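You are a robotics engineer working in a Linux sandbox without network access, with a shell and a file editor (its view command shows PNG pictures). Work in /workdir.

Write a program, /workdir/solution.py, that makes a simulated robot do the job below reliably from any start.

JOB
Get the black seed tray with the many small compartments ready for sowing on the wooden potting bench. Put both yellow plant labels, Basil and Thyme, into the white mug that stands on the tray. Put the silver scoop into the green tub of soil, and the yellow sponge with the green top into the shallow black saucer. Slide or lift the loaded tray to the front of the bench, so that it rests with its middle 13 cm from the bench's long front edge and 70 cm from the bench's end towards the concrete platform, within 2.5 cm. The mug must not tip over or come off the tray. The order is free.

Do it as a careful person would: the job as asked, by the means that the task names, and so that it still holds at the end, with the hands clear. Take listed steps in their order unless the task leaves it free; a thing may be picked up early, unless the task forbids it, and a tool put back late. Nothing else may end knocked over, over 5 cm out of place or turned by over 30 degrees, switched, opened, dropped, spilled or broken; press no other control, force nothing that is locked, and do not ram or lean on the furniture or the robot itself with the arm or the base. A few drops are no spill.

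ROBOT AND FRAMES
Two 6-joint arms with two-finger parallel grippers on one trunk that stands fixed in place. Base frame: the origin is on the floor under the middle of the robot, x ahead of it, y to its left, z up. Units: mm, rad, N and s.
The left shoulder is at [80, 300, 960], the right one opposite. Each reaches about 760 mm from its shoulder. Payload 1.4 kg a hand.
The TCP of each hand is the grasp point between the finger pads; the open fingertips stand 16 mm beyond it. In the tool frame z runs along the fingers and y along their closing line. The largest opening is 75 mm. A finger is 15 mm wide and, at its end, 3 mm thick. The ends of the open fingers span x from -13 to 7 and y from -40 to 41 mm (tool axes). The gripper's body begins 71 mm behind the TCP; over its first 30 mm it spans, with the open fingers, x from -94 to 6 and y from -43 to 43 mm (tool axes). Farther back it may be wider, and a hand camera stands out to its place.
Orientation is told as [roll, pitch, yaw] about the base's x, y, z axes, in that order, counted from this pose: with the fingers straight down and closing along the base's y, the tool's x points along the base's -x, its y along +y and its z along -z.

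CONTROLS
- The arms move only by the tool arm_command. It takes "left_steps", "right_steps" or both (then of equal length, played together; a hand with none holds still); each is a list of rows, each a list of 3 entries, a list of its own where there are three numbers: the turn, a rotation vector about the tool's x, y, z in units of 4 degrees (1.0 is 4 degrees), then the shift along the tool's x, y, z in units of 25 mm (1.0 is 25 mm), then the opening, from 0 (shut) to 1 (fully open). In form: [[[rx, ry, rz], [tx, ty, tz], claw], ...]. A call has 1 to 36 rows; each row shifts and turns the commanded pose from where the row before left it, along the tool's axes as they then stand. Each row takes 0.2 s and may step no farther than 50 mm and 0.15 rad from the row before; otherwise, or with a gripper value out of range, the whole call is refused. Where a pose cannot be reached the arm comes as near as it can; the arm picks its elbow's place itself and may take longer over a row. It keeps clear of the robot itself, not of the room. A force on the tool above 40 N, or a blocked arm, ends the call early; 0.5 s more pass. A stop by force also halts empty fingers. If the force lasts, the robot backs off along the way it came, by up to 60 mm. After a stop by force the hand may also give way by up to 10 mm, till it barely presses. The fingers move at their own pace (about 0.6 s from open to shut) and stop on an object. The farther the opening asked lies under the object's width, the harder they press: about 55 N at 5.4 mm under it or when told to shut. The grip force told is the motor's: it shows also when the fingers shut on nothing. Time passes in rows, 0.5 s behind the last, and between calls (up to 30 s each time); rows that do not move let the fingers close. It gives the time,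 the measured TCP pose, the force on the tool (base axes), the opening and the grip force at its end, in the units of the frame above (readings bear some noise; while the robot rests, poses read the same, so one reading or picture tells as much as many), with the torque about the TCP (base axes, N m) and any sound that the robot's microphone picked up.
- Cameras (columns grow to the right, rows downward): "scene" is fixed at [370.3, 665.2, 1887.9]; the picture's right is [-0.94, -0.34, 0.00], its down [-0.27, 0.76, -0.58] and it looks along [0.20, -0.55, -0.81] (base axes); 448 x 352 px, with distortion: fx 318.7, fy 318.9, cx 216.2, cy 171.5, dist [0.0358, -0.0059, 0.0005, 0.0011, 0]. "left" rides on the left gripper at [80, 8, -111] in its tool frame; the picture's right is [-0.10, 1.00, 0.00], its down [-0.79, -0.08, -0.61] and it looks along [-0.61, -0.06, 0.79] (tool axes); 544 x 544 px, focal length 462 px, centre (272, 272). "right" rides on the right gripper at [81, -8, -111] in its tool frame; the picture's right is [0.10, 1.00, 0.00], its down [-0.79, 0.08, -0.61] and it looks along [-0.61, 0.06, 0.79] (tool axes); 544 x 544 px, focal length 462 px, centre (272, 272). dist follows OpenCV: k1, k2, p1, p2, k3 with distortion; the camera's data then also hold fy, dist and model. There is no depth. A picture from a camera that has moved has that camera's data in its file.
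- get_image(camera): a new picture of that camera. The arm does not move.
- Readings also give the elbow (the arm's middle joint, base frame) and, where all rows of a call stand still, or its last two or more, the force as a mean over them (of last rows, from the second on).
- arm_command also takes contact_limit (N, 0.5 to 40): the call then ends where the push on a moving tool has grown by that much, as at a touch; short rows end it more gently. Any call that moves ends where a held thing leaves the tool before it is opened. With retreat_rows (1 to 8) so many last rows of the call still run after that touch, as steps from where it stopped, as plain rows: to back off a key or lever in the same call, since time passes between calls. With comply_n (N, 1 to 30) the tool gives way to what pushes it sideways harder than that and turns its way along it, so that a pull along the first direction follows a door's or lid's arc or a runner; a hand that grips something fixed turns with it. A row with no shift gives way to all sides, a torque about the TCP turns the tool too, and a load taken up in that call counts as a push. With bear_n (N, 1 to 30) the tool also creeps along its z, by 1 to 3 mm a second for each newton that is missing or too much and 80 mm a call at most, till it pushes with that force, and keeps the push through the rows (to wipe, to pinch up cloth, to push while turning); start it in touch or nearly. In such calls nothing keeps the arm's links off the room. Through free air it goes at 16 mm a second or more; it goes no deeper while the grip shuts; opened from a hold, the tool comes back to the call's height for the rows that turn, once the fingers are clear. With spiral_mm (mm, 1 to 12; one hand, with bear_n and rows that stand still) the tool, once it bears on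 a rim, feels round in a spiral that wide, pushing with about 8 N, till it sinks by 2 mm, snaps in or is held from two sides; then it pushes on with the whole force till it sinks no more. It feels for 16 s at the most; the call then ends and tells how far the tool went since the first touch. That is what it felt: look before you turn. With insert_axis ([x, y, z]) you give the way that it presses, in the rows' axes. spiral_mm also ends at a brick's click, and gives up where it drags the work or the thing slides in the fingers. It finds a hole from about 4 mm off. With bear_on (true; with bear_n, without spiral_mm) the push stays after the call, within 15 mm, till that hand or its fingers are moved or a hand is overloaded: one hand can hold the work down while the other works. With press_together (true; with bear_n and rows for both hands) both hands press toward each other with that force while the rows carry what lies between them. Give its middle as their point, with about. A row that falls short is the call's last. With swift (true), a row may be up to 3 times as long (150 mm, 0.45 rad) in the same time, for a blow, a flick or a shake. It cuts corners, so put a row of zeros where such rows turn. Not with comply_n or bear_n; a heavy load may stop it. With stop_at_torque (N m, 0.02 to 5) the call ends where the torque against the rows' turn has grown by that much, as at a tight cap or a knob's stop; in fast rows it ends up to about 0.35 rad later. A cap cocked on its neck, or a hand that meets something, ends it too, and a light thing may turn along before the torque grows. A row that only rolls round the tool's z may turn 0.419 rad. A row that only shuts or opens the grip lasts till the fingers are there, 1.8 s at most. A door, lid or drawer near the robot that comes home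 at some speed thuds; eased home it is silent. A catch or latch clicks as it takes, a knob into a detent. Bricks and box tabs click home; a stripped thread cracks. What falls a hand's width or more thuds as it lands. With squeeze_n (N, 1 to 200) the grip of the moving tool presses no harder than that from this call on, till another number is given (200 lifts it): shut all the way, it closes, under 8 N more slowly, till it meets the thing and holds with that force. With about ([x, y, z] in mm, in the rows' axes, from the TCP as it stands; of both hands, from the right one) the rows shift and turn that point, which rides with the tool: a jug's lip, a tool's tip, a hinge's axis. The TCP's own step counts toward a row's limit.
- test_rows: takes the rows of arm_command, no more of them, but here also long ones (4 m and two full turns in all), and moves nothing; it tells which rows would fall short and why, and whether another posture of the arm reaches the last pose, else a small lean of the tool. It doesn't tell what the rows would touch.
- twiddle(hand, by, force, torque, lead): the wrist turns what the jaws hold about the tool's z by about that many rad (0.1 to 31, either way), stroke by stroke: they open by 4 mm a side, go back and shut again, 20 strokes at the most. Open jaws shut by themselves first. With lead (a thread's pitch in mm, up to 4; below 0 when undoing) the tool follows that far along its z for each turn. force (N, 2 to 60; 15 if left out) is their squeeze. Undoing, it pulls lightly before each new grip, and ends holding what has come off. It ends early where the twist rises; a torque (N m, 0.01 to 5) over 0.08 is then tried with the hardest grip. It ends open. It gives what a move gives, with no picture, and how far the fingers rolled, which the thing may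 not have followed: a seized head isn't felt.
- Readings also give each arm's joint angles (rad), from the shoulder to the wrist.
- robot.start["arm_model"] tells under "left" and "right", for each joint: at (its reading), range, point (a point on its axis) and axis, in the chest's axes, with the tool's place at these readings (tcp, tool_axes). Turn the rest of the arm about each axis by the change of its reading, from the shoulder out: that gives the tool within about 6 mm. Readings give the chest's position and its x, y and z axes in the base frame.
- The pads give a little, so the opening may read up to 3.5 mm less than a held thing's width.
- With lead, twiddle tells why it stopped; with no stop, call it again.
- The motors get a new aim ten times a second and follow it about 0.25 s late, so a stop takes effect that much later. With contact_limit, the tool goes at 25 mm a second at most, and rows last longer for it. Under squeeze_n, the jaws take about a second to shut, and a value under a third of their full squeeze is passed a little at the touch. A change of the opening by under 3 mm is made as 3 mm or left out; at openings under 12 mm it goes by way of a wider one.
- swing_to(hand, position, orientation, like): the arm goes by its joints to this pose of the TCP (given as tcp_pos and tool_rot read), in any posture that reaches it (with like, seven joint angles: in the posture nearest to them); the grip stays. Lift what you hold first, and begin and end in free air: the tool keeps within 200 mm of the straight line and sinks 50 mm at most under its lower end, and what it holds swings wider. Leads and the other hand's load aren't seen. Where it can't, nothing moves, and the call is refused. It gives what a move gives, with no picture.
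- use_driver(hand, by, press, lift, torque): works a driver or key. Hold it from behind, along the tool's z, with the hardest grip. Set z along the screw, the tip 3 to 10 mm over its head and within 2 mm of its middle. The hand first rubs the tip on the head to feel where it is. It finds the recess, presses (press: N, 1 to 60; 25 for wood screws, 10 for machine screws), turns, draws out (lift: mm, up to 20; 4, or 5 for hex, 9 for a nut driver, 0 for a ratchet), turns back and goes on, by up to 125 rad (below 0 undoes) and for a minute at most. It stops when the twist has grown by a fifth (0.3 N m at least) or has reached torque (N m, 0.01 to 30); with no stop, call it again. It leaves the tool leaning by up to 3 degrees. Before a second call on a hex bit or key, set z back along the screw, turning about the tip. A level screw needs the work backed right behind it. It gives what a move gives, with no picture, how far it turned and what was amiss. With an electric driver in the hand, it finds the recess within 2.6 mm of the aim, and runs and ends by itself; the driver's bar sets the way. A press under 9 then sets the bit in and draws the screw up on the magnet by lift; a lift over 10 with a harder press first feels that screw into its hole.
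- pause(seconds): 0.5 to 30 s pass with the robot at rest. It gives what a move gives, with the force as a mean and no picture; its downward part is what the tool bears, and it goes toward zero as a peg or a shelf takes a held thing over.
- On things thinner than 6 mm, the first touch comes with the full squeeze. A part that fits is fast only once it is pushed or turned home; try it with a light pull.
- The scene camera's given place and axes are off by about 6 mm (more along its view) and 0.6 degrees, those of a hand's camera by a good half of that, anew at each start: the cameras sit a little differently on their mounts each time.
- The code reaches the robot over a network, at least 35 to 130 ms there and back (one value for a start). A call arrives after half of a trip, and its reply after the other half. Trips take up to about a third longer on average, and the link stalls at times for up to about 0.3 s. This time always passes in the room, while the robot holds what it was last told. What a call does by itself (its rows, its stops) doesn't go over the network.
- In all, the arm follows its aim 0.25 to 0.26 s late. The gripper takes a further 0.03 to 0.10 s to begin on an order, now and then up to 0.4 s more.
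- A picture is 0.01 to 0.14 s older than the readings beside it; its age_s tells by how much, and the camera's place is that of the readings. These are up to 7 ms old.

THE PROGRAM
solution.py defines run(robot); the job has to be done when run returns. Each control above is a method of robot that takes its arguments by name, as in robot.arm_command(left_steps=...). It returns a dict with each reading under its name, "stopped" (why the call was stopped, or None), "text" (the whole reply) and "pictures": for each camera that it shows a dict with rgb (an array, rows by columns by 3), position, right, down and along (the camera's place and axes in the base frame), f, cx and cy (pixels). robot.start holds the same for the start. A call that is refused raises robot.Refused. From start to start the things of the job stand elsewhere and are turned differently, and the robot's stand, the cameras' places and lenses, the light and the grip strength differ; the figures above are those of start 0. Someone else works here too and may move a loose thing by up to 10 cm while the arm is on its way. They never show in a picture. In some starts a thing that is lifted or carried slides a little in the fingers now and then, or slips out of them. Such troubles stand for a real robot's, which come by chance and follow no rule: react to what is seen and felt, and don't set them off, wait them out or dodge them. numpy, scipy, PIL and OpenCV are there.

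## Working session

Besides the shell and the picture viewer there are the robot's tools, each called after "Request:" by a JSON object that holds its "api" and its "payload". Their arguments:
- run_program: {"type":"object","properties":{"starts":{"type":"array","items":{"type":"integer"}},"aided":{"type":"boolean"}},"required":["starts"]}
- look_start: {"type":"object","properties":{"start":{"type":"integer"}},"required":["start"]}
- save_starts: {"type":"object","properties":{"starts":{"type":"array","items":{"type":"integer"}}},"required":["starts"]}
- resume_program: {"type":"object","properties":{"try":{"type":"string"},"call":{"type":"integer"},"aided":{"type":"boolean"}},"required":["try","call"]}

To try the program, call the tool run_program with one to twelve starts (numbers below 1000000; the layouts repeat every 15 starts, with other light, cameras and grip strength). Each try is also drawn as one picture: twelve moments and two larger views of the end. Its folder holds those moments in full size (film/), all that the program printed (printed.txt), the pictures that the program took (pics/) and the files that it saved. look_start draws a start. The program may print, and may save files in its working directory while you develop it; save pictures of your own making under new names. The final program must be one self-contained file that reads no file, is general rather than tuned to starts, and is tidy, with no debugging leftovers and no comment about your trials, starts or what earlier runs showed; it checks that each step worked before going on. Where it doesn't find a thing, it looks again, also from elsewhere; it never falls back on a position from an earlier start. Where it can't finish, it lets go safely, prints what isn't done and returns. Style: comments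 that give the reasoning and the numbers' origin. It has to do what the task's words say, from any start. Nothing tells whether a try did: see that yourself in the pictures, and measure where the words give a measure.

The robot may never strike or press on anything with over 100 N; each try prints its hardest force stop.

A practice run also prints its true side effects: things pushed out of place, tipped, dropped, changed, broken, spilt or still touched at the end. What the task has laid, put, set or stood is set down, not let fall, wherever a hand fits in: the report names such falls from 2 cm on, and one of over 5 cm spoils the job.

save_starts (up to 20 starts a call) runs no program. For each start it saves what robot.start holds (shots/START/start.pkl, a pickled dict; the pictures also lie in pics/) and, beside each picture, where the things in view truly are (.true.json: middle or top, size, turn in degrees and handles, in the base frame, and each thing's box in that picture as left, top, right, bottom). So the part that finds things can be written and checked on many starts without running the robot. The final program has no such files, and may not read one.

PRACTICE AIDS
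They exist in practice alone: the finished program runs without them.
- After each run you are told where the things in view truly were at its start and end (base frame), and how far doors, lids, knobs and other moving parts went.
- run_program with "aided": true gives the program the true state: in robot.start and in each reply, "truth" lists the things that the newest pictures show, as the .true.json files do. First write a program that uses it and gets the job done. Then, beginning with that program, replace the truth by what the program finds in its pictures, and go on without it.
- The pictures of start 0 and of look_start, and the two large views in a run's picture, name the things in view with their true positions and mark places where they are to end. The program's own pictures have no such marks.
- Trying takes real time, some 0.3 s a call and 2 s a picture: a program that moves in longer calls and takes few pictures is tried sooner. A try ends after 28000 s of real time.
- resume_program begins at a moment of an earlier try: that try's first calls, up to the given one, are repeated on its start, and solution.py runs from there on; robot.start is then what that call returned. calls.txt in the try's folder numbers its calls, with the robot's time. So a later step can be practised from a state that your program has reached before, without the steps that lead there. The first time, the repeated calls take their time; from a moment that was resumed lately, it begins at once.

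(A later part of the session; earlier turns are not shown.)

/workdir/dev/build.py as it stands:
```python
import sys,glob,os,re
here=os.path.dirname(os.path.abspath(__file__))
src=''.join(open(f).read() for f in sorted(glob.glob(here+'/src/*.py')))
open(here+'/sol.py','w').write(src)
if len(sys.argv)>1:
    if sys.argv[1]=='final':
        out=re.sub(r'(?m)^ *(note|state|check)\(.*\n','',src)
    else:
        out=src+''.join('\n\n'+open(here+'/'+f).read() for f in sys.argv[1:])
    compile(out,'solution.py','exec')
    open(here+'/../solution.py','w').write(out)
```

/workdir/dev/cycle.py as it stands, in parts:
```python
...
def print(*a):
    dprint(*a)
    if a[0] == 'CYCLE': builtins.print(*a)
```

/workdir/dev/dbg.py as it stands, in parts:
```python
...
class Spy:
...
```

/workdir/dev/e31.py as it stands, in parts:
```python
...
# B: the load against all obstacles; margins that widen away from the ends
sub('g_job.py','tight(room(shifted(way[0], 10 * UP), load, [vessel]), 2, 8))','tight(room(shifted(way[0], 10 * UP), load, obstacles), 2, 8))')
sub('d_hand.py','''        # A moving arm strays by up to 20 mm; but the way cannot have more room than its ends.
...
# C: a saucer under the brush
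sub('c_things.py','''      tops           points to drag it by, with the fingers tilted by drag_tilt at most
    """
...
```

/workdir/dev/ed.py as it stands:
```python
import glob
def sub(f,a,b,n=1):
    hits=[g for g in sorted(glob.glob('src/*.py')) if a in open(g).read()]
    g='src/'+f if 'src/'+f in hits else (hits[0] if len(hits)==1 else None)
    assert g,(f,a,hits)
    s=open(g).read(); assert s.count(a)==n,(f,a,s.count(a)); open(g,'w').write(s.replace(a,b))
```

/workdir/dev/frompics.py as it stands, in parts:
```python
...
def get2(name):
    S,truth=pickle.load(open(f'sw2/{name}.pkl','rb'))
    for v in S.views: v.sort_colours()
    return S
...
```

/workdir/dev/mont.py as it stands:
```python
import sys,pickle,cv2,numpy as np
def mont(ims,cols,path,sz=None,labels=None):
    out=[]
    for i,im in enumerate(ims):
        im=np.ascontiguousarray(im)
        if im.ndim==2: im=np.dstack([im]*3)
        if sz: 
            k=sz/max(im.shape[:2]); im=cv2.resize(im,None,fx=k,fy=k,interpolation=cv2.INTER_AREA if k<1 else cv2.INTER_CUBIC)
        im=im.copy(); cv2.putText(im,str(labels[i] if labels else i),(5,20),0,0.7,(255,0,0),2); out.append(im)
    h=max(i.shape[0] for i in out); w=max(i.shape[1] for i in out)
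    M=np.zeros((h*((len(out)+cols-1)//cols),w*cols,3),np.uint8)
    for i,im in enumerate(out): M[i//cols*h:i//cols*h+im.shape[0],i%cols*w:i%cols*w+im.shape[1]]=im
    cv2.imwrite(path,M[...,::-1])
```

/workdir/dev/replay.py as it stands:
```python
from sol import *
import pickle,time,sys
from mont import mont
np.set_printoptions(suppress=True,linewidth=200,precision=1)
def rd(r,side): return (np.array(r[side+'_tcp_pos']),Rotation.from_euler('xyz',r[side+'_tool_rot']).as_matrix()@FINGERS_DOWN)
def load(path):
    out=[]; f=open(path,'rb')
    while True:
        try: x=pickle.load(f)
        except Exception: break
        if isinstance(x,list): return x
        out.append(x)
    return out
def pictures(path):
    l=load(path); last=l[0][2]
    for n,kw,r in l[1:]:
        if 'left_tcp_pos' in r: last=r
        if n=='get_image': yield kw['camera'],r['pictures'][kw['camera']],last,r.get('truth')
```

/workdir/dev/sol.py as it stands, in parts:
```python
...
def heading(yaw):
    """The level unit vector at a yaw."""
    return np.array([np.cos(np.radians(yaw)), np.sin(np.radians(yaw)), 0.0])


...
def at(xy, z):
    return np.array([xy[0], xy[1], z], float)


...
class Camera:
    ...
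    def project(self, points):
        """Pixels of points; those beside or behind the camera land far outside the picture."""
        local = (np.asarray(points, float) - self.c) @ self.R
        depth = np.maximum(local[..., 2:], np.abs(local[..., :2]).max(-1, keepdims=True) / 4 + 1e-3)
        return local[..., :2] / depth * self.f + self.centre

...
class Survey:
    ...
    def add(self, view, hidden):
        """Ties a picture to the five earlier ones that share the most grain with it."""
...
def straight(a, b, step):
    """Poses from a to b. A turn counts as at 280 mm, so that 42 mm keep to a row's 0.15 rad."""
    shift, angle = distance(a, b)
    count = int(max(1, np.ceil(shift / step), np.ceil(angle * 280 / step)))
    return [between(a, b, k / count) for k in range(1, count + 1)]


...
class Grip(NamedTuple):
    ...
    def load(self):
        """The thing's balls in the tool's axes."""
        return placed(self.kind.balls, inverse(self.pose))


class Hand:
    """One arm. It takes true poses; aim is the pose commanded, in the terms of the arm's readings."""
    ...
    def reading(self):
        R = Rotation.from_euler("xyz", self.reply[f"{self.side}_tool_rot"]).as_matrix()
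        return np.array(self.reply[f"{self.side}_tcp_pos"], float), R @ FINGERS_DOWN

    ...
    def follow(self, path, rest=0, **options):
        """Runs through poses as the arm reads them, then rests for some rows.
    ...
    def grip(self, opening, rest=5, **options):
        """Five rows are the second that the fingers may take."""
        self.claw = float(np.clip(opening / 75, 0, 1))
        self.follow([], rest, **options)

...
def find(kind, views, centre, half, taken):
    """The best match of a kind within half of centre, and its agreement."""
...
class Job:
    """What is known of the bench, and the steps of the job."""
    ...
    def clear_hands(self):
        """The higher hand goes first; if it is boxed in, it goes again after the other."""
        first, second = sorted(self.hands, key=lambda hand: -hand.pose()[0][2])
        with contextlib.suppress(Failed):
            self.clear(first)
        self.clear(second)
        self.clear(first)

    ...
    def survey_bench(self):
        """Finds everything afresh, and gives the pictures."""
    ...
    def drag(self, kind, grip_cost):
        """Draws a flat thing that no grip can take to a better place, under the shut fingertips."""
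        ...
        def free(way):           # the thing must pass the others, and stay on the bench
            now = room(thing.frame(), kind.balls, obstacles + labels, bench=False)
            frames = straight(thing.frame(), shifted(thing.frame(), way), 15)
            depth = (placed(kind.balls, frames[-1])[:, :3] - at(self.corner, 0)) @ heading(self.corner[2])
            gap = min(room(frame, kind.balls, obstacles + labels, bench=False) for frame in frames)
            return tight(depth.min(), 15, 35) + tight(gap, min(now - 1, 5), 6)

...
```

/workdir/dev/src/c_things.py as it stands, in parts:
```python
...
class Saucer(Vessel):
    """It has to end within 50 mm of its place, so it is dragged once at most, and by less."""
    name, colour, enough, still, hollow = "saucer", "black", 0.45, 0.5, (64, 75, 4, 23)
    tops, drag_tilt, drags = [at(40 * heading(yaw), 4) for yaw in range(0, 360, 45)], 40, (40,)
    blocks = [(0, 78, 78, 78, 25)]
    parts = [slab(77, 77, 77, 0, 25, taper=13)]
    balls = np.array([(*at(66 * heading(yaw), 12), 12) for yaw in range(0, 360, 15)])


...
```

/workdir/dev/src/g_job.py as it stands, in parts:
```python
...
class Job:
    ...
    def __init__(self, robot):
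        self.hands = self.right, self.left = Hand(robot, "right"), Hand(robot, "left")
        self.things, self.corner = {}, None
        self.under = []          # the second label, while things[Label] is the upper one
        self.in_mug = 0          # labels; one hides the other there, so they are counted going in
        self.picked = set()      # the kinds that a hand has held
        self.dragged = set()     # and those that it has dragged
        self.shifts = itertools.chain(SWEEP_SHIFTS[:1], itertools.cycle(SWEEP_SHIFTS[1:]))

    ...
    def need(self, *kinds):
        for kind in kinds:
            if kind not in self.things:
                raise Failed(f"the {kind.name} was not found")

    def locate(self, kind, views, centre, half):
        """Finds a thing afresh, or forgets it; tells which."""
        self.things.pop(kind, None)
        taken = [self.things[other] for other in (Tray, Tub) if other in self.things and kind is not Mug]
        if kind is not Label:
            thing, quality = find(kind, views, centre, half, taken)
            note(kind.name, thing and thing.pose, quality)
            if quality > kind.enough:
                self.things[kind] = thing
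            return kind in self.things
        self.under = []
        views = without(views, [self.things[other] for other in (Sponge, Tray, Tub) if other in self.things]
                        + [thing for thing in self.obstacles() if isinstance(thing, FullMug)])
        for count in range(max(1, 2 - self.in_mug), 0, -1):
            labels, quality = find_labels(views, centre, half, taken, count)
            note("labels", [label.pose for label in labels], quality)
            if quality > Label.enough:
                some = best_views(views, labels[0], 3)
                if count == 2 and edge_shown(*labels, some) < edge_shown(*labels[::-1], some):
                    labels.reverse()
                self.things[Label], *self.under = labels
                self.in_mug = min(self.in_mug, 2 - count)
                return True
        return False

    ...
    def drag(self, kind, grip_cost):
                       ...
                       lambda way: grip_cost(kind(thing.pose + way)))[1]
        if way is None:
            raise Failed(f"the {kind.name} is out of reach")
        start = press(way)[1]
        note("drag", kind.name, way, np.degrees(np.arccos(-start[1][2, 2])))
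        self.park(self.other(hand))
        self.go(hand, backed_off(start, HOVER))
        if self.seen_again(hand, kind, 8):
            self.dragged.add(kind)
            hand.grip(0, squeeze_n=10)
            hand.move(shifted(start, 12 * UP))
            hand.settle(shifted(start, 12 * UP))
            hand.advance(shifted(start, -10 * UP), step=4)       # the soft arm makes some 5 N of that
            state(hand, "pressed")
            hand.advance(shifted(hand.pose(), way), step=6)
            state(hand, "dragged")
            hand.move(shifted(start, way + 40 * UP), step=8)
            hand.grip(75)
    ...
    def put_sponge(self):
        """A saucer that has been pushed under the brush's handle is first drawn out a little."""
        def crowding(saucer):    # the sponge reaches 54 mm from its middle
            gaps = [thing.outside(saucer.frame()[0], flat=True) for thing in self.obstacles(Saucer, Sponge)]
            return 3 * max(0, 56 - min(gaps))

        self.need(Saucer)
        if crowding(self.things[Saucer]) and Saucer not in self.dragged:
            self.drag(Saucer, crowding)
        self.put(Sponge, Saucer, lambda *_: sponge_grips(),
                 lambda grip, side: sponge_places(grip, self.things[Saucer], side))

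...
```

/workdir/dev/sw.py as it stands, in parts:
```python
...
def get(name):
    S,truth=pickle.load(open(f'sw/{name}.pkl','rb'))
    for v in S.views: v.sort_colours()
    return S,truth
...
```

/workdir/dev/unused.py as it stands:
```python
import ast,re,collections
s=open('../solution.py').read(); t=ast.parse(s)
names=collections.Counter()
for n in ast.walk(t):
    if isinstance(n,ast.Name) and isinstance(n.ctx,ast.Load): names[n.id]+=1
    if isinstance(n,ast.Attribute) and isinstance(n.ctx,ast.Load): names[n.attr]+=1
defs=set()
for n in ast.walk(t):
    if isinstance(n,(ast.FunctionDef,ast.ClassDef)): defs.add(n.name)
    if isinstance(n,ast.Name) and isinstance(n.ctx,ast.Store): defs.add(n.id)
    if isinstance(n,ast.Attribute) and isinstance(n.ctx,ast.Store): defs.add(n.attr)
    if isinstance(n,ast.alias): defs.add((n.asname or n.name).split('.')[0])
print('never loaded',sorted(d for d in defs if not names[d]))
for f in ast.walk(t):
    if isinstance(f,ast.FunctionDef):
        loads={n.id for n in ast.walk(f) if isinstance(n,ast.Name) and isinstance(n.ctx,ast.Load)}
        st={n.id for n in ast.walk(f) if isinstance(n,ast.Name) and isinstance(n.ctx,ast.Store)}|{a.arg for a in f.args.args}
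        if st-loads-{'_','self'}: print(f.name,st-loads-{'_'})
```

```bash
cd /workdir/dev; grep -v "^route\|^filled" ../runs/035_start95/debug.txt | head -40 | cut -c1-230; python3 - <<'E'
import pickle
f=open('../runs/035_start95/log.pkl','rb'); last=None; k=0
while True:
    try: name,kw,r=pickle.load(f)
    except EOFError: break
    t=r.get('truth'); k+=1
    if not t: continue
    t=t['things'] if isinstance(t,dict) else t
    for x in t:
        if 'saucer' in x['name'] and (x['centre'],x.get('yaw'))!=last: last=(x['centre'],x.get('yaw')); print(k,r.get('time_s'),last)
E
for r in 032 033 034; do echo $r; cat ../runs/${r}_start95/printed.txt | cut -c1-300; done
```

```text
corner [461.7 608.   -1. ] 0.029775813 21
tray [ 589.3   92.4 -174.9] 0.76
mug [570.3  48.2   0. ] 0.49
tub [663.3 414.3   0. ] 0.82
saucer [ 545.3 -404.2    0. ] 0.9
brush [ 523.8 -564.2   89. ] 0.73
sponge [ 601.2 -207.1   74.2] 0.98
scoop [500.4 382.4  89.8] 0.51
labels [array([ 500.3, -200.8,   96.5]), array([ 507.9, -176.8,   89. ])] 0.97
survey at 308.4 in_mug 0 [([510.0, -170.0, 883.0], 0.0, 0, [882.0, 884.0]), ([503.0, -194.0, 881.0], 8.0, 0, [880.0, 882.0])]
drag saucer [ 6.9 39.4  0. ] 30.0
confirm saucer [-1.1  2.5  0. ] 0.79 0.96 True
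pressed t 335.2 true [ 573.8 -374.4  897.9] read-aim [ 5.1 -5.4 13.2] [-0.2 -1.8 -0.7] roll 0.5 F [1.4, -1.2, 3.2] open 0.0 41.9 None []
dragged t 337.6 true [ 581.2 -339.9  898.1] read-aim [  5.5 -10.4  13.6] [-0.9 -2.3 -0.7] roll 0.1 F [-4.3, -0.4, 1.3] open 0.0 41.3 None []
saucer [ 553.  -370.5    0. ] 0.97
plan right sponge [ 0.  2. 26.] [-35. -10.  -0.]
confirm sponge [0.4 0.5 0. ] 0.96 0.96 True
touch t 374.5 true [ 599.  -206.1  901.8] read-aim [ 2.5 -7.   0.4] [-0.2 -0.1 -0.4] roll -9.4 F [10.3, 0.0, 4.2] open 75.1 0.1 None []
down t 376.9 true [ 598.7 -206.2  902.2] read-aim [ 1.1 -7.3 -6.1] [-0.2  0.5 -0.7] roll -9.7 F [-1.0, -0.4, -1.6] open 75.1 0.2 None []
confirm sponge [ 0.5 -0.2  0. ] 0.81 0.82 True
shut t 381.1 true [ 600.5 -205.8  902.8] read-aim [ 2.3 -6.6 -5. ] [-0.3  0.2 -0.8] roll -9.9 F [3.5, -0.8, 0.4] open 49.6 5.6 None []
hold 44.8 [-0.5  4.  -0.5] 0.78 0.89
hold 50.3 [-2.   6.5 -2.5] 0.5 0.63
confirm saucer [-1.9  1.5  0. ] 0.95 0.95 True
above t 397.0 true [ 552.7 -368.3  949.1] read-aim [ 2.2 -6.4 -4.9] [-0.6  0.5 -0.7] roll -10.1 F [5.4, -0.2, 1.4] open 50.3 4.9 None []
  above truth [(array([-3., -1., 62.]), None, None)] believed [-6.6  3.8 47.5]
inside t 405.3 true [ 557.1 -368.4  910.2] read-aim [ 1.5 -4.5  8.5] [-0.1 -0.9 -0.3] roll -9.7 F [0.0, -0.2, 1.9] open 50.3 4.7 None []
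  released truth [(array([ 3.,  0., 20.]), None, None)] believed None
plan right label [39.3  0.  16.6] [-20.   0.  -0.]
confirm label [-0.6  1.8 -0.1] 0.95 0.97 True
touch t 442.0 true [ 509.4 -135.6  895.3] read-aim [ 4.2 -6.4  4.4] [-0.7 -0.3 -1.2] roll -0.3 F [8.6, 1.5, 6.1] open 75.1 0.0 None []
down t 445.5 true [ 508.7 -135.   894.7] read-aim [ 3.5 -5.9  3.8] [-0.4 -0.5 -0.9] roll 0.3 F [-9.1, -2.4, -2.0] open 75.1 0.1 None []
confirm label [ 0.1  0.6 -0.1] 0.94 0.95 True
shut t 449.2 true [ 508.9 -133.   895.3] read-aim [ 3.3 -4.8  4.1] [-0.2 -0.7 -0.9] roll 0.1 F [5.6, 1.8, 3.0] open 61.0 13.8 None []
hold 61.0 [-0.5  0.5  0. ] 0.65 0.66
hold 61.0 [-0.5  2.  -3.5] 0.77 0.83
confirm mug [0.1 0.5 0. ] 0.33 0.33 True
above t 468.9 true [ 570.2   48.5 1123. ] read-aim [ 3.5 -7.   2.5] [-0.2 -0.4 -0.9] roll -0.2 F [-3.7, -2.2, -0.8] open 61.0 14.0 None []
  above truth [(array([ -2.,  -1., 199.]), 75, [1028.0, 1130.0]), (array([ -65., -250.,    1.]), 0, [880.0, 882.0])] believed [  2.7   5.6 200.7]
inside t 477.0 true [ 569.9   48.8 1031.4] read-aim [ 4.8 -4.8  7.6] [ 0.1 -0.7 -0.6] roll 0.2 F [-0.8, -0.3, 1.9] open 61.0 13.8 None []
1 217.3 ([554.0, -397.0, 892.0], -1.0)
57 335.2 ([556.0, -398.0, 892.0], -1.0)
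58 337.6 ([561.0, -364.0, 892.0], -5.0)
032
[('sponge', [627.0, -349.0, 944.0], None), ('black pot saucer', [554.0, -397.0, 892.0], -1.0), ('hand brush', [540.0, -550.0, 919.0], -88.0)]
time_s: 141.1
left_tcp_pos: [332.0, 399.8, 1058.8]
left_tool_rot: [-0.008, -0.31, 0.356]
left_contact_force: [0.2, 0.0, -0.5]
left_mean force: [0.95, 0.14, 0.07]
left_wrist_torque: [-0.01, -0.02, 0.01]
left_opening: 75.1
left_grip_force: 0.0
left_joint angles: [-0.356, -0.009, 0.0, 1.51, 1.33, 1.562, -0.002]
left_elbow: [76.9, 306.1, 1224.0]
right_tcp_pos: [627.2, -346.1, 961.4]
right_tool_rot: [-0.224, -0.655, -0.118]
right_contact_force: [-3.0, 0.7, 0.2]
right_mean force: [-3.9, -0.08, -0.07]
right_wrist_torque: [-0.03, 0.07, 0.03]
right_opening: 45.5
right_grip_force: 5.3
right_joint angles: [-0.003, 0.833, 0.0, 0.826, 0.853, 1.862, 0.094]
right_elbow: [274.9, -301.0, 1138.0]
right joints allow a turn about the tool's z of: [1.92, -2.094]
chest position: [0.0, -0.0, 960.1]
chest axes: [[1.0, 0.0, 0.0], [0.0, 1.0, 0.0], [0.0, 0.0, 1.0]]
033
[('sponge', [605.0, -198.0, 896.0], None), ('black pot saucer', [554.0, -397.0, 892.0], -1.0), ('hand brush', [540.0, -550.0, 919.0], -88.0)]
{'right_tcp_pos': [590.0, -236.9, 994.2], 'right_tool_rot': [-0.3, -0.653, 1.457], 'right_contact_force': [-7.3, -0.3, -3.1], 'right_wrist_torque': [-0.08, -0.04, -0.03], 'right_opening': 0.4, 'right_grip_force': 0.0, 'right_elbow': [255.9, -297.0, 1157.0]} None
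034
[('sponge', [605.0, -198.0, 896.0], None), ('black pot saucer', [554.0, -397.0, 892.0], -1.0), ('hand brush', [540.0, -550.0, 919.0], -88.0)]
{'right_tcp_pos': [539.9, -378.3, 986.4], 'right_tool_rot': [-0.173, -0.698, -1.007], 'right_contact_force': [-0.8, 0.0, 0.6], 'right_wrist_torque': [0.06, 0.01, 0.05], 'right_opening': 0.4, 'right_grip_force': 0.0, 'right_elbow': [261.8, -301.0, 1150.8]} None
```

```bash
cd /workdir/dev; cat > nudge.py <<'E'
def run(robot):
    job = Job(Spy(robot)); job.clear_hands(); job.survey_bench()
    goal = job.things[Saucer].xy + [-20, 35]
    job.drag(Saucer, lambda saucer: 3 * np.linalg.norm(saucer.xy - goal))
    job.clear_hands()
E
python3 build.py dbg.py nudge.py
```

```text
(no output)
```

Request:
{"api": "run_program", "payload": {"starts": [0], "aided": true}}

```text
start 0: the program ran to its end; ended at 161 s after 71 calls; force stops 0; side effects: none; picture: runs/036_start0/film.png
truly, at the start (base frame, mm): plant label middle [510.0, -170.0, 883.0], turned 0.0 degrees; enamel mug middle [601.0, 26.0, 970.0], turned 0.0 degrees; plant label middle [495.0, -239.0, 881.0], turned 7.0 degrees; soil scoop middle [495.0, 390.0, 901.0], turned 90.0 degrees; green soil tub middle [683.0, 428.0, 926.0], turned -93.0 degrees; sponge middle [623.0, -177.0, 896.0]; black pot saucer middle [658.0, -400.0, 892.0], turned -89.0 degrees; seed tray middle [606.0, 71.0, 905.0], turned 6.0 degrees; potting bench top top [760.0, -130.0, 880.0], turned -90.0 degrees; hand brush middle [540.0, -550.0, 919.0], turned -88.0 degrees; left potting bench drawer middle [680.0, 193.0, 741.0], slid to 0.0 (shut 0.0, open 385.0); right potting bench drawer middle [680.0, -452.0, 741.0], slid to -0.0 (shut 0.0, open 385.0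)
truly, at the end (base frame, mm): plant label middle [510.0, -170.0, 883.0], turned 0.0 degrees; enamel mug middle [601.0, 26.0, 970.0], turned 0.0 degrees; plant label middle [495.0, -239.0, 881.0], turned 7.0 degrees; soil scoop middle [495.0, 390.0, 901.0], turned 90.0 degrees; green soil tub middle [683.0, 428.0, 926.0], turned -93.0 degrees; sponge middle [623.0, -177.0, 896.0]; black pot saucer middle [644.0, -371.0, 892.0], turned -88.0 degrees; seed tray middle [606.0, 71.0, 905.0], turned 6.0 degrees; potting bench top top [760.0, -130.0, 880.0], turned -90.0 degrees; hand brush middle [540.0, -550.0, 919.0], turned -88.0 degrees
truly, parts that move: left potting bench drawer slides from 0 (shut) to 385 (open) mm: 0 at the start, 0 to 0 on the way, 0 at the end; right potting bench drawer slides from 0 (shut) to 385 (open) mm: -0 at the start, -0 to -0 on the way, -0 at the end; desk fan speed dial turns from 0 (shut) to 120 (open) degrees: 0 at the start, 0 to 0 on the way, 0 at the end; desk fan vanes turns from 0 (shut) to 180 (open) degrees: 0 at the start, 0 to 0 on the way, 0 at the end; small spray bottle trigger turns from 0 (shut) to 20 (open) degrees: -0 at the start, -0 to -0 on the way, -0 at the end
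```

```bash
cd /workdir/dev; cat > t32.py <<'E'
import pickle,glob,numpy as np
for g in sorted(glob.glob('../runs/*/log.pkl')):
    f=open(g,'rb'); first={}; last={}; jumps=[]
    while True:
        try: name,kw,r=pickle.load(f)
        except Exception: break
        t=r.get('truth')
        if not t: continue
        t=t['things'] if isinstance(t,dict) else t
        for x in t:
            if x['name'] in('black pot saucer','green soil tub','hand brush'):
                c=np.array(x['centre'][:2]); n=x['name']
                if n in last and np.linalg.norm(c-last[n])>15: jumps.append((n,r.get('time_s'),(c-last[n]).tolist()))
                last[n]=c
    if jumps: print(g.split('/')[2],jumps)
E
timeout 550 python3 t32.py; ls ../runs/*/log.pkl | wc -l
```

```text
019_start54 [('green soil tub', 780.6, [18.0, -3.0])]
035_start95 [('black pot saucer', 337.6, [5.0, 34.0])]
036_start0 [('black pot saucer', 133.6, [-16.0, 30.0])]
89
```

```bash
cd /workdir/dev; cat > touch.py <<'E'
def run(robot):
    hand = Hand(robot, "right"); hand.claw = 0.0
    def truth():
        t = robot.get_image(camera="scene")["truth"]; t = t["things"] if isinstance(t, dict) else t
        builtins.print([(x["name"], x["centre"]) for x in t if any(k in x["name"] for k in ("saucer", "sponge", "brush"))])
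    p, R = hand.reading(); truth()
    hand.follow(straight(hand.aim, (p + [-25, -14, 0], R), 5), rest=2); truth()
    hand.follow(straight(hand.aim, (p + [-25, -14, -24], R), 3), rest=3); truth()
    hand.grip(75); hand.follow(straight(hand.aim, (p + [-25, -14, 70], R), 8), rest=2); truth()
E
python3 build.py dbg.py touch.py
```

```text
(no output)
```

Request:
{"api": "resume_program", "payload": {"try": "030_start95", "call": 66, "aided": true}}

```text
start 95: the program ran to its end; ended at 152 s after 8 calls; force stops 0; side effects: none; picture: runs/037_start95/film.png
truly, at the start (base frame, mm): plant label middle [510.0, -170.0, 883.0], turned 0.0 degrees; enamel mug middle [584.0, 56.0, 970.0], turned 0.0 degrees; plant label middle [503.0, -194.0, 881.0], turned 8.0 degrees; soil scoop middle [495.0, 390.0, 901.0], turned 90.0 degrees; green soil tub middle [657.0, 426.0, 926.0], turned 92.0 degrees; sponge middle [607.0, -197.0, 896.0]; black pot saucer middle [630.0, -350.0, 892.0], turned 0.0 degrees; seed tray middle [589.0, 101.0, 905.0], turned 6.0 degrees; potting bench top top [760.0, -130.0, 880.0], turned -90.0 degrees; hand brush middle [540.0, -550.0, 919.0], turned -88.0 degrees; left potting bench drawer middle [680.0, 193.0, 741.0], slid to 0.0 (shut 0.0, open 385.0); right potting bench drawer middle [680.0, -452.0, 741.0], slid to -0.0 (shut 0.0, open 385.0)
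truly, at the end (base frame, mm): plant label middle [510.0, -170.0, 883.0], turned 0.0 degrees; enamel mug middle [584.0, 56.0, 970.0], turned 0.0 degrees; plant label middle [503.0, -194.0, 881.0], turned 8.0 degrees; soil scoop middle [495.0, 390.0, 901.0], turned 90.0 degrees; green soil tub middle [657.0, 426.0, 926.0], turned 92.0 degrees; sponge middle [598.0, -367.0, 915.0]; black pot saucer middle [558.0, -394.0, 892.0], turned -1.0 degrees; seed tray middle [589.0, 101.0, 905.0], turned 6.0 degrees; potting bench top top [760.0, -130.0, 880.0], turned -90.0 degrees; hand brush middle [540.0, -550.0, 919.0], turned -88.0 degrees; measuring jug middle [870.0, -230.0, 952.0], turned -60.0 degrees; desk fan speed dial middle [839.0, -688.0, 927.0], turned to 0.0 degrees (shut 0.0, open 120.0); desk fan vanes middle [865.0, -697.0, 1145.0], turned to 0.0 degrees (shut 0.0, open 180.0)
truly, parts that move: left potting bench drawer slides from 0 (shut) to 385 (open) mm: 0 at the start, 0 to 0 on the way, 0 at the end; right potting bench drawer slides from 0 (shut) to 385 (open) mm: -0 at the start, -0 to -0 on the way, -0 at the end; desk fan speed dial turns from 0 (shut) to 120 (open) degrees: 0 at the start, 0 to 0 on the way, 0 at the end; desk fan vanes turns from 0 (shut) to 180 (open) degrees: 0 at the start, 0 to 0 on the way, 0 at the end
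[('sponge', [627.0, -349.0, 944.0]), ('black pot saucer', [554.0, -397.0, 892.0]), ('hand brush', [540.0, -550.0, 919.0])]
[('sponge', [602.0, -364.0, 930.0]), ('black pot saucer', [554.0, -397.0, 892.0]), ('hand brush', [540.0, -550.0, 919.0])]
[('sponge', [607.0, -365.0, 919.0]), ('black pot saucer', [558.0, -396.0, 899.0]), ('hand brush', [540.0, -550.0, 919.0])]
[('sponge', [598.0, -367.0, 915.0]), ('black pot saucer', [558.0, -394.0, 892.0]), ('hand brush', [540.0, -550.0, 919.0])]
```

```bash
cd /workdir/dev; cat > e32.py <<'E'
from ed import sub
sub('c_things.py','''    """It has to end within 50 mm of its place, so it is dragged once at most, and by less."""
''','')
sub('c_things.py','''    tops, drag_tilt, drags = [at(40 * heading(yaw), 4) for yaw in range(0, 360, 45)], 40, (40,)
''','''    tops, drag_tilt, drags = [at(40 * heading(yaw), 4) for yaw in range(0, 360, 45)], 40, range(20, 80, 10)
''')
sub('g_job.py','''        self.dragged = set()     # and those that it has dragged
''','''        self.first_place = {}    # where each kind was first found
''')
sub('g_job.py','''            self.dragged.add(kind)
''','')
sub('g_job.py','''                self.things[kind] = thing
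            return kind in self.things
''','''                self.things[kind] = thing
                self.first_place.setdefault(kind, thing.xy)
            return kind in self.things
''')
sub('g_job.py','''        """A saucer that has been pushed under the brush's handle is first drawn out a little."""
''','''        """A saucer that someone has pushed under the brush's handle is first drawn back."""
''')
sub('g_job.py','''        self.need(Saucer)
        if crowding(self.things[Saucer]) and Saucer not in self.dragged:
            self.drag(Saucer, crowding)
''','''        def misplaced(saucer):   # the job allows 50 mm, and a drag falls some 8 mm short
            return 3 * max(0, np.linalg.norm(saucer.xy - self.first_place[Saucer]) - 35)

        self.need(Saucer)
        if crowding(self.things[Saucer]):
            self.drag(Saucer, lambda saucer: crowding(saucer) + misplaced(saucer))
''')
E
python3 e32.py; cat > home.py <<'E'
_init = Job.__init__
def _init2(self, robot):
    _init(self, robot); self.first_place[Saucer] = np.array([622., -358.])
Job.__init__ = _init2
E
python3 build.py dbg.py home.py; grep "^route" ../runs/035_start95/debug.txt | cut -c1-120 | awk '{print $2,$3}' | tr '\n' ';'
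```

```text
[0] 145.19;[0] 158.95;[0] 161.57;[0] 162.75;[0] 150.3;[0] 142.36;[0] 149.5;[0] 146.79;[0] 145.93;[0] 127.06;[0] 145.84;[0] 133.4;[0] 148.28;[0] 158.95;[0] 165.46;[0] 164.56;[0] 153.24;[0] 138.56;[0] 144.36;[0] 155.59;[0] 158.1;[0] 146.28;[0] 165.07;[0] 146.29;[2] 3.0;[0] 14.76;[0] 134.74;[0] 122.32;[0] 6.06;[1] 3.0;[0] 23.25;[0] 147.55;[0] 36.92;[4] 16.53;[0] 148.67;[4] 14.08;[2] 4.42;[0] 71.29;[2] 21.78;[2] 6.42;[0] 20.49;[2] 12.07;[2] 0.3;[1] 6.46;[0] 6.45;[0] 12.08;[0] 88.2;[0] 33.11;[0] 44.93;[0] 149.47;[0] 184.1;[0] 186.82;[0] 187.59;[0] 172.48;[0] 152.75;[0] 158.63;[0] 170.58;[0] 170.13;[0] 147.64;[0] 167.43;[0] 138.94;[0] 149.47;[0] 184.1;[0] 192.75;[0] 192.85;[0] 182.94;[0] 167.9;[0] 168.19;[0] 181.12;[0] 181.81;[0] 169.46;[0] 191.88;[0] 150.63;
```

Request:
{"api": "resume_program", "payload": {"try": "030_start95", "call": 92, "aided": true}}

```text
start 95: the program ran to its end; ended at 1181 s after 454 calls; force stops 0; side effects: none; picture: runs/038_start95/film.png
truly, at the start (base frame, mm): plant label middle [510.0, -170.0, 883.0], turned 0.0 degrees; enamel mug middle [584.0, 56.0, 970.0], turned 0.0 degrees; plant label middle [503.0, -194.0, 881.0], turned 8.0 degrees; soil scoop middle [495.0, 390.0, 901.0], turned 90.0 degrees; green soil tub middle [657.0, 426.0, 926.0], turned 92.0 degrees; sponge middle [607.0, -197.0, 896.0]; black pot saucer middle [630.0, -350.0, 892.0], turned 0.0 degrees; seed tray middle [589.0, 101.0, 905.0], turned 6.0 degrees; potting bench top top [760.0, -130.0, 880.0], turned -90.0 degrees; hand brush middle [540.0, -550.0, 919.0], turned -88.0 degrees; left potting bench drawer middle [680.0, 193.0, 741.0], slid to 0.0 (shut 0.0, open 385.0); right potting bench drawer middle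 [680.0, -452.0, 741.0], slid to -0.0 (shut 0.0, open 385.0)
truly, at the end (base frame, mm): enamel mug middle [585.0, -128.0, 970.0], turned 1.0 degrees; plant label middle [556.0, -127.0, 985.0], turned 14.0 degrees; soil scoop middle [646.0, 459.0, 953.0], turned 107.0 degrees; green soil tub middle [656.0, 424.0, 926.0], turned 92.0 degrees; sponge middle [597.0, -361.0, 900.0]; black pot saucer middle [592.0, -358.0, 892.0], turned -17.0 degrees; seed tray middle [589.0, -82.0, 905.0], turned 7.0 degrees; potting bench top top [760.0, -130.0, 880.0], turned -90.0 degrees; hand brush middle [540.0, -550.0, 919.0], turned -88.0 degrees
truly, parts that move: left potting bench drawer slides from 0 (shut) to 385 (open) mm: 0 at the start, 0 to 0 on the way, 0 at the end; right potting bench drawer slides from 0 (shut) to 385 (open) mm: -0 at the start, -0 to -0 on the way, -0 at the end; desk fan speed dial turns from 0 (shut) to 120 (open) degrees: 0 at the start, 0 to 0 on the way, 0 at the end; desk fan vanes turns from 0 (shut) to 180 (open) degrees: 0 at the start, 0 to 0 on the way, 0 at the end; small spray bottle trigger turns from 0 (shut) to 20 (open) degrees: -0 at the start, -0 to -0 on the way, -0 at the end
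Looking again, as the right arm was stopped: stopped in row 29 (right hand): the held thing left the tool; the commanded pose is now the measured one.
Looking again, as the label was not found.
Looking again, as the label was not found.
Looking again, as the label was not found.
Not done: the labels are not both known to be in the mug.
```

```bash
cd /workdir/dev; grep -v "^route\|^filled" ../runs/038_start95/debug.txt | sed -n 24,75p | cut -c1-210; cat > t33.py <<'E'
import pickle,sys,numpy as np
f=open(f'../runs/{sys.argv[1]}/log.pkl','rb'); last=None; k=0
while True:
    try: name,kw,r=pickle.load(f)
    except EOFError: break
    t=r.get('truth'); k+=1
    if r.get('stopped'): print(k,r['time_s'],r['stopped'][:60],r['right_tcp_pos'],r['right_opening'],r.get('sound'))
    if not t: continue
    t=t['things'] if isinstance(t,dict) else t
    L=[(x['centre'],x.get('yaw'),x.get('tilt'),x.get('foot_top_z')) for x in t if 'label' in x['name']]
    if L and L!=last and float(sys.argv[2])<r['time_s']<float(sys.argv[3]): last=L; print(k,r.get('time_s'),L)
E
python3 t33.py 038_start95 480 760 | cut -c1-200 | head -50
```

```text
confirm saucer [-2.   1.1  0. ] 0.94 0.94 True
above t 402.2 true [ 589.3 -365.8  949.3] read-aim [ 2.  -7.2 -7. ] [-0.3  0.7 -0.6] roll -10.0 F [5.8, -0.3, 0.8] open 47.4 5.3 None []
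  above truth [(array([ 3., -5., 60.]), None, None)] believed [ 0.8 -0.5 44.2]
inside t 410.7 true [ 590.9 -365.5  909.5] read-aim [ 2.8 -7.   9.3] [-0.1 -0.7 -0.8] roll -9.8 F [1.3, -0.6, 0.6] open 47.4 5.0 None []
  released truth [(array([ 5., -3., 20.]), None, None)] believed None
plan right label [39.3  0.  16.6] [-20.   0.  -0.]
confirm label [-0.4  1.4  0. ] 0.96 0.97 True
touch t 446.4 true [ 508.5 -135.8  895.7] read-aim [ 3.8 -5.8  2.5] [-0.3 -0.1 -0.7] roll -0.7 F [5.8, 2.2, 3.7] open 75.1 0.0 None []
down t 449.9 true [ 509.3 -136.2  896.2] read-aim [ 4.6 -6.2  3.2] [-0.5 -0.9 -0.8] roll -0.1 F [-5.3, -2.0, -1.2] open 75.1 0.1 None []
confirm label [ 0.   0.6 -0.4] 0.94 0.95 True
shut t 453.5 true [ 509.4 -134.2  895.3] read-aim [ 4.  -4.8  2.1] [-0.2 -0.4 -0.8] roll 0.4 F [1.9, 0.7, 0.5] open 61.0 14.4 None []
hold 61.0 [0. 0. 0.] 0.66 0.66
hold 61.0 [-2.   0.   1.5] 0.67 0.85
confirm mug [-0.6  0.2  0. ] 0.34 0.34 True
above t 473.0 true [ 572.   47. 1123.] read-aim [ 5.6 -7.8  2. ] [ 0.3 -0.4 -1.1] roll 0.1 F [-3.5, -2.5, -0.9] open 61.0 14.5 None []
  above truth [(array([  2.,   1., 197.]), 77, [1025.0, 1129.0]), (array([ -65., -250.,    1.]), 0, [880.0, 882.0])] believed [  3.5   4.9 198.8]
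inside t 480.0 true [ 572.7   48.7 1033.4] read-aim [ 6.9 -5.4  8. ] [ 0.  -0.8 -0.6] roll -0.2 F [-0.1, -0.2, 2.8] open 61.0 14.1 None []
  released truth [(array([ 0., -4., 96.]), 52, [934.0, 1019.0]), (array([ -65., -250.,    1.]), 0, [880.0, 882.0])] believed None
plan right label [35.  15.8 16.3] [-10.   0. -90.]
confirm label [-0.2  0.   0. ] 0.97 0.97 True
touch t 504.5 true [ 483.6 -167.7  894.5] read-aim [ 5.3 -5.1  9.7] [-0.1 -0.7 -1. ] roll 0.1 F [1.2, 0.5, 4.3] open 48.1 0.1 None []
down t 504.5 true [ 483.6 -167.7  894.5] read-aim [ 5.3 -5.1  9.7] [-0.1 -0.7 -1. ] roll 0.1 F [1.2, 0.5, 4.3] open 48.1 0.1 None []
confirm label [ 0.1 -0.1  0. ] 0.95 0.95 True
shut t 508.3 true [ 484.9 -170.3  894.6] read-aim [ 5.5 -4.8  9.7] [ 0.1 -1.  -1.1] roll 0.2 F [-2.0, -0.8, 3.8] open 35.1 15.0 None []
hold 35.1 [-2.  0.  0.] 0.76 0.94
Looking again, as the right arm was stopped: stopped in row 29 (right hand): the held thing left the tool; the commanded pose is now the measured one.
corner [462.7 608.   -1. ] 0.029192938 21
tray [ 590.    92.1 -174.9] 0.76
mug [570.9  47.7   0. ] 0.5
tub [664.6 414.3   0. ] 0.8
saucer [ 584.3 -365.5    0. ] 0.66
brush [ 524.3 -564.5   90. ] 0.73
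sponge [ 593.4 -369.4  -13. ] 0.59
scoop [500.9 381.8  89.8] 0.54
labels [array([ 606.7, -371.4,  168. ])] 0.0
survey at 630.8 in_mug 1 [([565.0, 56.0, 978.0], -20.0, 55, [932.0, 1023.0]), ([555.0, 57.0, 985.0], 14.0, 123, [933.0, 1036.0])]
plan left scoop [73.6  1.4 28.8] [-29.7 -29.6  -4.8]
confirm handle 0.69
touch t 668.0 true [499.5 455.3 916.6] read-aim [2.3 1.4 1.5] [ 0.1  0.1 -0. ] roll -30.2 F [0.4, -0.5, 2.5] open 45.9 0.1 None []
down t 669.4 true [498.8 455.3 907. ] read-aim [ 1.4  1.2 -1.5] [-0.1 -0.2  0.1] roll -30.0 F [-2.0, -0.7, 1.6] open 45.9 0.0 None []
confirm handle 0.74
shut t 672.0 true [499.7 453.3 908.1] read-aim [ 1.4  1.4 -1.8] [-0.1 -0.1  0.1] roll -30.0 F [-1.6, -0.6, 0.8] open 20.7 54.5 None []
confirm tub [1.4 4.  0. ] 0.75 0.72 True
above t 689.4 true [ 634.3  505.  1080.9] read-aim [  1.6   3.3 -24.9] [-0.5  3.5 -0.1] roll -34.4 F [3.0, 0.9, -0.7] open 20.7 54.4 None []
  above truth [(array([-11.,  35., 166.]), 27, [976.0, 1116.0])] believed [ -9.5  38.6 145.2]
inside t 699.7 true [634.9 504.6 988.6] read-aim [-1.   1.4 -4.1] [-0.1  1.3 -0.4] roll -35.9 F [1.2, 1.1, 0.6] open 20.7 54.3 None []
  released truth [(array([-10.,  34.,  74.]), 27, [883.0, 1024.0])] believed None
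Looking again, as the label was not found.
corner [462.7 608.   -1. ] 0.028091889 21
tray [589.7  92.1   5. ] 0.77
mug [571.3  48.3   0. ] 0.47
tub [663.3 411.8   0. ] 0.69Traceback (most recent call last):
  File "/workdir/dev/t33.py", line 11, in <module>
    if L and L!=last and float(sys.argv[2])<r['time_s']<float(sys.argv[3]): last=L; print(k,r.get('time_s'),L)
                                            ~^^^^^^^^^^
KeyError: 'time_s'
```

```bash
cd /workdir/dev; sed -i "s/r\['time_s'\]</r.get('time_s',0)</" t33.py; python3 t33.py 038_start95 480 640 | cut -c1-200 | head -20; grep -n "route\|Looking\|^shut\|^hold" ../runs/038_start95/debug.txt | sed -n 36,56p | cut -c1-150; cat slips.py | head -50
```

```text
128 482.2 [([568.0, 52.0, 976.0], -33.0, 52, [934.0, 1019.0]), ([503.0, -194.0, 881.0], 8.0, 0, [880.0, 882.0])]
142 508.3 [([568.0, 52.0, 976.0], -33.0, 52, [934.0, 1019.0]), ([504.0, -195.0, 881.0], 8.0, 0, [880.0, 882.0])]
143 511.1 [([568.0, 52.0, 976.0], -33.0, 52, [934.0, 1019.0]), ([501.0, -196.0, 929.0], 8.0, 0, [927.0, 930.0])]
146 519.3 stopped in row 29 (right hand): the held thing left the tool [544.2, 34.0, 1160.8] 17.4 None
146 519.3 [([565.0, 56.0, 978.0], -20.0, 55, [932.0, 1023.0]), ([555.0, 57.0, 985.0], 14.0, 123, [933.0, 1036.0])]
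63:route [0] 36.92 [153.6959141258401, 53.914829085770634]
68:shut t 453.5 true [ 509.4 -134.2  895.3] read-aim [ 4.  -4.8  2.1] [-0.2 -0.4 -0.8] roll 0.4 F [1.9, 0.7, 0.5] open 61.0 14.4 None []
69:hold 61.0 [0. 0. 0.] 0.66 0.66
70:route [4] 16.53 [40.9612015897726, 33.533929633849226]
71:hold 61.0 [-2.   0.   1.5] 0.67 0.85
78:route [0] 148.67 [165.13088705671504, 165.6716671995164]
80:route [3] 0.0 [-5.311889780274891, 56.39778091859682]
85:shut t 508.3 true [ 484.9 -170.3  894.6] read-aim [ 5.5 -4.8  9.7] [ 0.1 -1.  -1.1] roll 0.2 F [-2.0, -0.8, 3.8] open 35.1 15.0 None []
86:hold 35.1 [-2.  0.  0.] 0.76 0.94
87:route [2] 5.65 [40.242891635926526, 24.873447857869426]
88:Looking again, as the right arm was stopped: stopped in row 29 (right hand): the held thing left the tool; the commanded pose is now the measured o
89:route [0] 49.39 [65.60158770664697, 164.90497291780545]
90:route [0] 46.34 [80.86598134039332, 155.011355470916]
91:route [0] 149.47 [160.9016492433575, 201.10095318659296]
92:route [0] 184.1 [201.10095318659296, 201.10095318659296]
93:route [0] 187.3 [204.28295646668516, 204.390084322064]
94:route [0] 187.5 [203.919379047039, 204.55310328346832]
95:route [0] 170.63 [202.15541552320155, 187.6279229074596]
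96:route [0] 160.85 [187.65155915255673, 183.92904143498322]
97:route [0] 168.63 [183.9309413865842, 196.35363797998616]
98:route [0] 168.13 [185.07832823470926, 185.2195278577076]
from replay import load
import pickle,glob,sys,numpy as np
for f in sorted(glob.glob('../runs/0%s*/log.pkl'%sys.argv[1])):
    try: L=load(f)
    except Exception as e: print(f,'bad'); continue
    for i,(n,kw,r) in enumerate(L):
        if r.get('stopped'):
            side='left' if 'left_steps' in kw else 'right'
            print(f[8:19],i,r['time_s'],side,r['stopped'],r[side+'_tcp_pos'],r[side+'_opening'],'rows',len(kw[side+'_steps']),[ (k,v) for k,v in r.items() if 'sound' in k or 'heard' in k])
            for j in range(max(0,i-5),i+3):
                if j<len(L): print('     ',L[j][0],L[j][2].get('time_s'),L[j][2].get(side+'_tcp_pos'),L[j][2].get(side+'_opening'))
    del L
```

```bash
cd /workdir/dev; cat > t34.py <<'E'
from frompics import *
from mont import mont
ims=[];lab=[]
for name in ('017_start31_2','017_start34_1','019_start55_2','019_start53_1','026_start79_1'):
    if name.startswith('026'): S=get2(name); truth={}
    else: S,truth=get(name)
    L=[(x['centre'],x.get('yaw'),x.get('tilt'),x.get('foot_top_z')) for x in truth.get('plant label',[])]
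    mug=find(Mug,S.views,np.array([600,50]),(150,250),[])[0]; print(name,L,mug.pose)
    p=at(mug.xy,980)
    odd=[l for l in L if l[0][2]>890 and np.linalg.norm(np.array(l[0][:2])-mug.xy)>40]
    if odd: p=np.array(odd[0][0])
    got=[]
    for v in S.views:
        u=v.project(p); ray=p-v.c
        if (u>30).all() and (u<514).all() and v.free[int(u[1]),int(u[0])]: got.append((np.linalg.norm(ray),v,u.astype(int)))
    got=sorted(got,key=lambda g:g[0])[:5]
    for dist,v,u in got:
        h=int(462*100/dist); ims.append(cv2.copyMakeBorder(v.rgb,h,h,h,h,0)[u[1]:u[1]+2*h,u[0]:u[0]+2*h]); lab.append(name[9:])
    for _ in range(5-len(got)): ims.append(np.zeros((10,10,3),np.uint8)); lab.append('')
mont(ims,5,'b.png',250,lab)
E
python3 t34.py
```

```text
017_start31_2 [([560.0, -170.0, 881.0], 0.0, 0, [880.0, 882.0]), ([744.0, 7.0, 933.0], -29.0, 86, [882.0, 984.0])] [611.8  53.6   0. ]
017_start34_1 [([510.0, -170.0, 881.0], 1.0, 0, [880.0, 882.0]), ([592.0, -66.0, 894.0], 85.0, 143, [865.0, 923.0])] [579.9  37.9   0. ]
019_start55_2 [([547.0, 186.0, 931.0], -107.0, 180, [930.0, 932.0]), ([520.0, -180.0, 881.0], 0.0, 0, [880.0, 882.0])] [616.9  82.8   0. ]
019_start53_1 [([509.0, -170.0, 883.0], -2.0, 2, [880.0, 885.0]), ([520.0, -230.0, 881.0], 0.0, 0, [880.0, 882.0])] [631.8  40.9   0. ]
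026_start79_1 [] [580.   37.4   0. ]
```

View /workdir/dev/b.png

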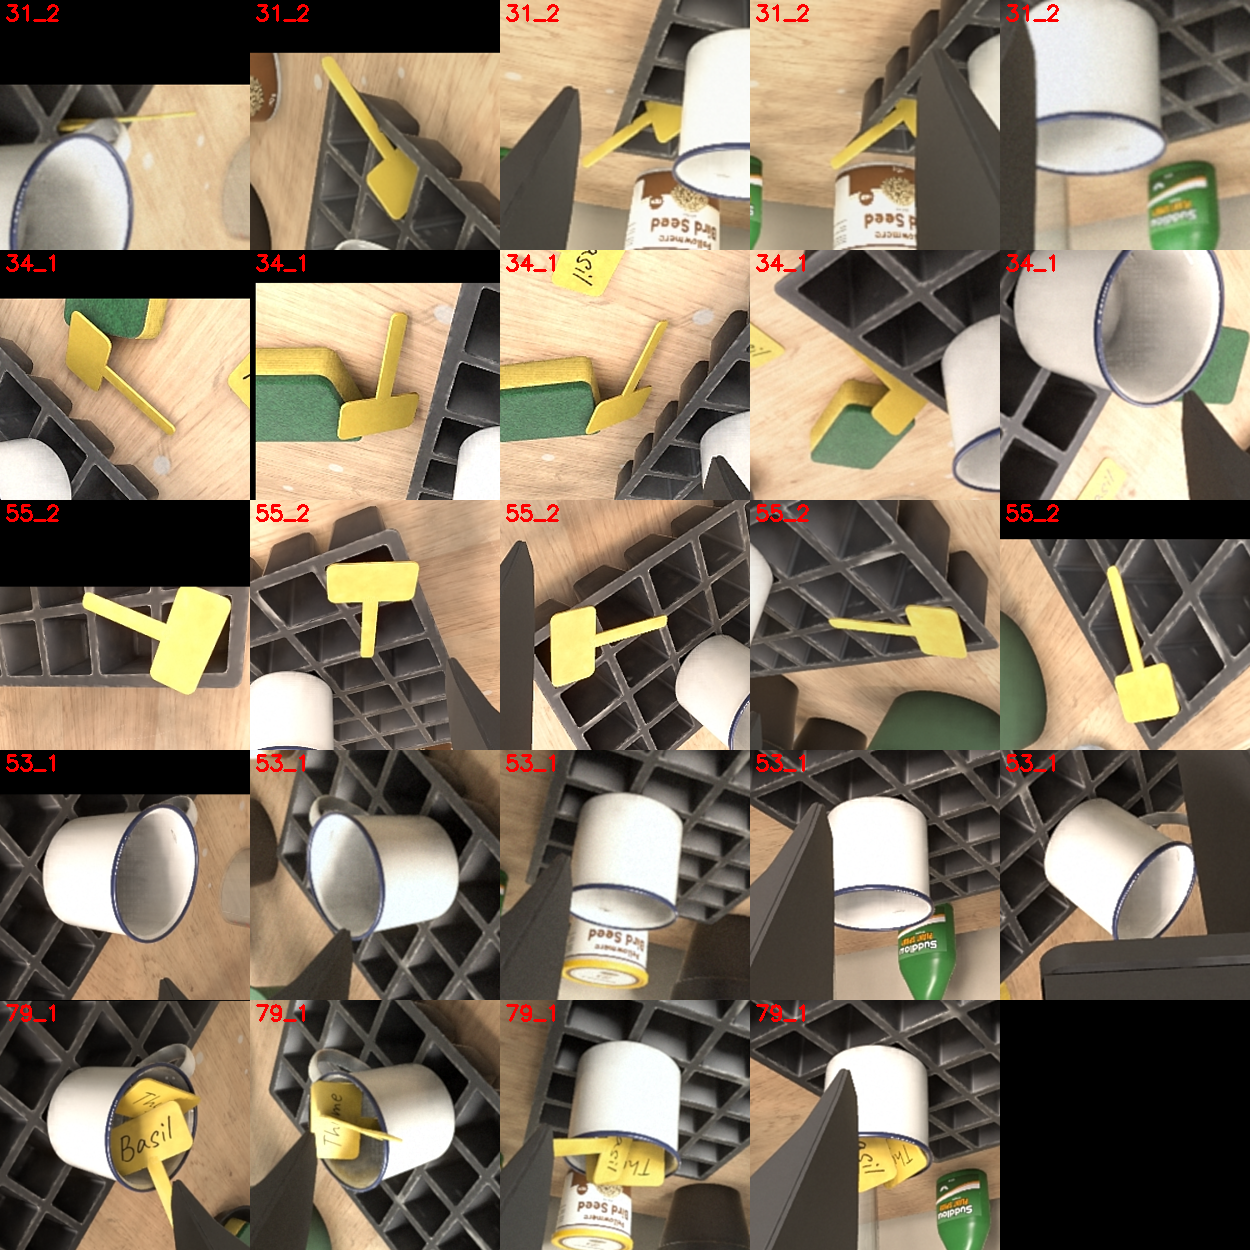

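```bash
cd /workdir/dev; python3 - <<'E'
from ed import sub
sub('c_things.py','''    tops, drag_tilt, drags = [at(40 * heading(yaw), 4) for yaw in range(0, 360, 45)], 40, range(20, 80, 10)
''','''    tops = [(0, 0, 4)] + [at(radius * heading(yaw), 4) for radius in (20, 40) for yaw in range(0, 360, 60)]
    drag_tilt, drags = 40, range(20, 80, 10)
''')
E
python3 build.py final; python3 unused.py; awk 'length>110' ../solution.py; md5sum ../solution.py; rm -rf src_v7; cp -r src src_v7
```

```text
never loaded ['_']
cf5e7587ce7477a7410defc4a847aac2  ../solution.py
```

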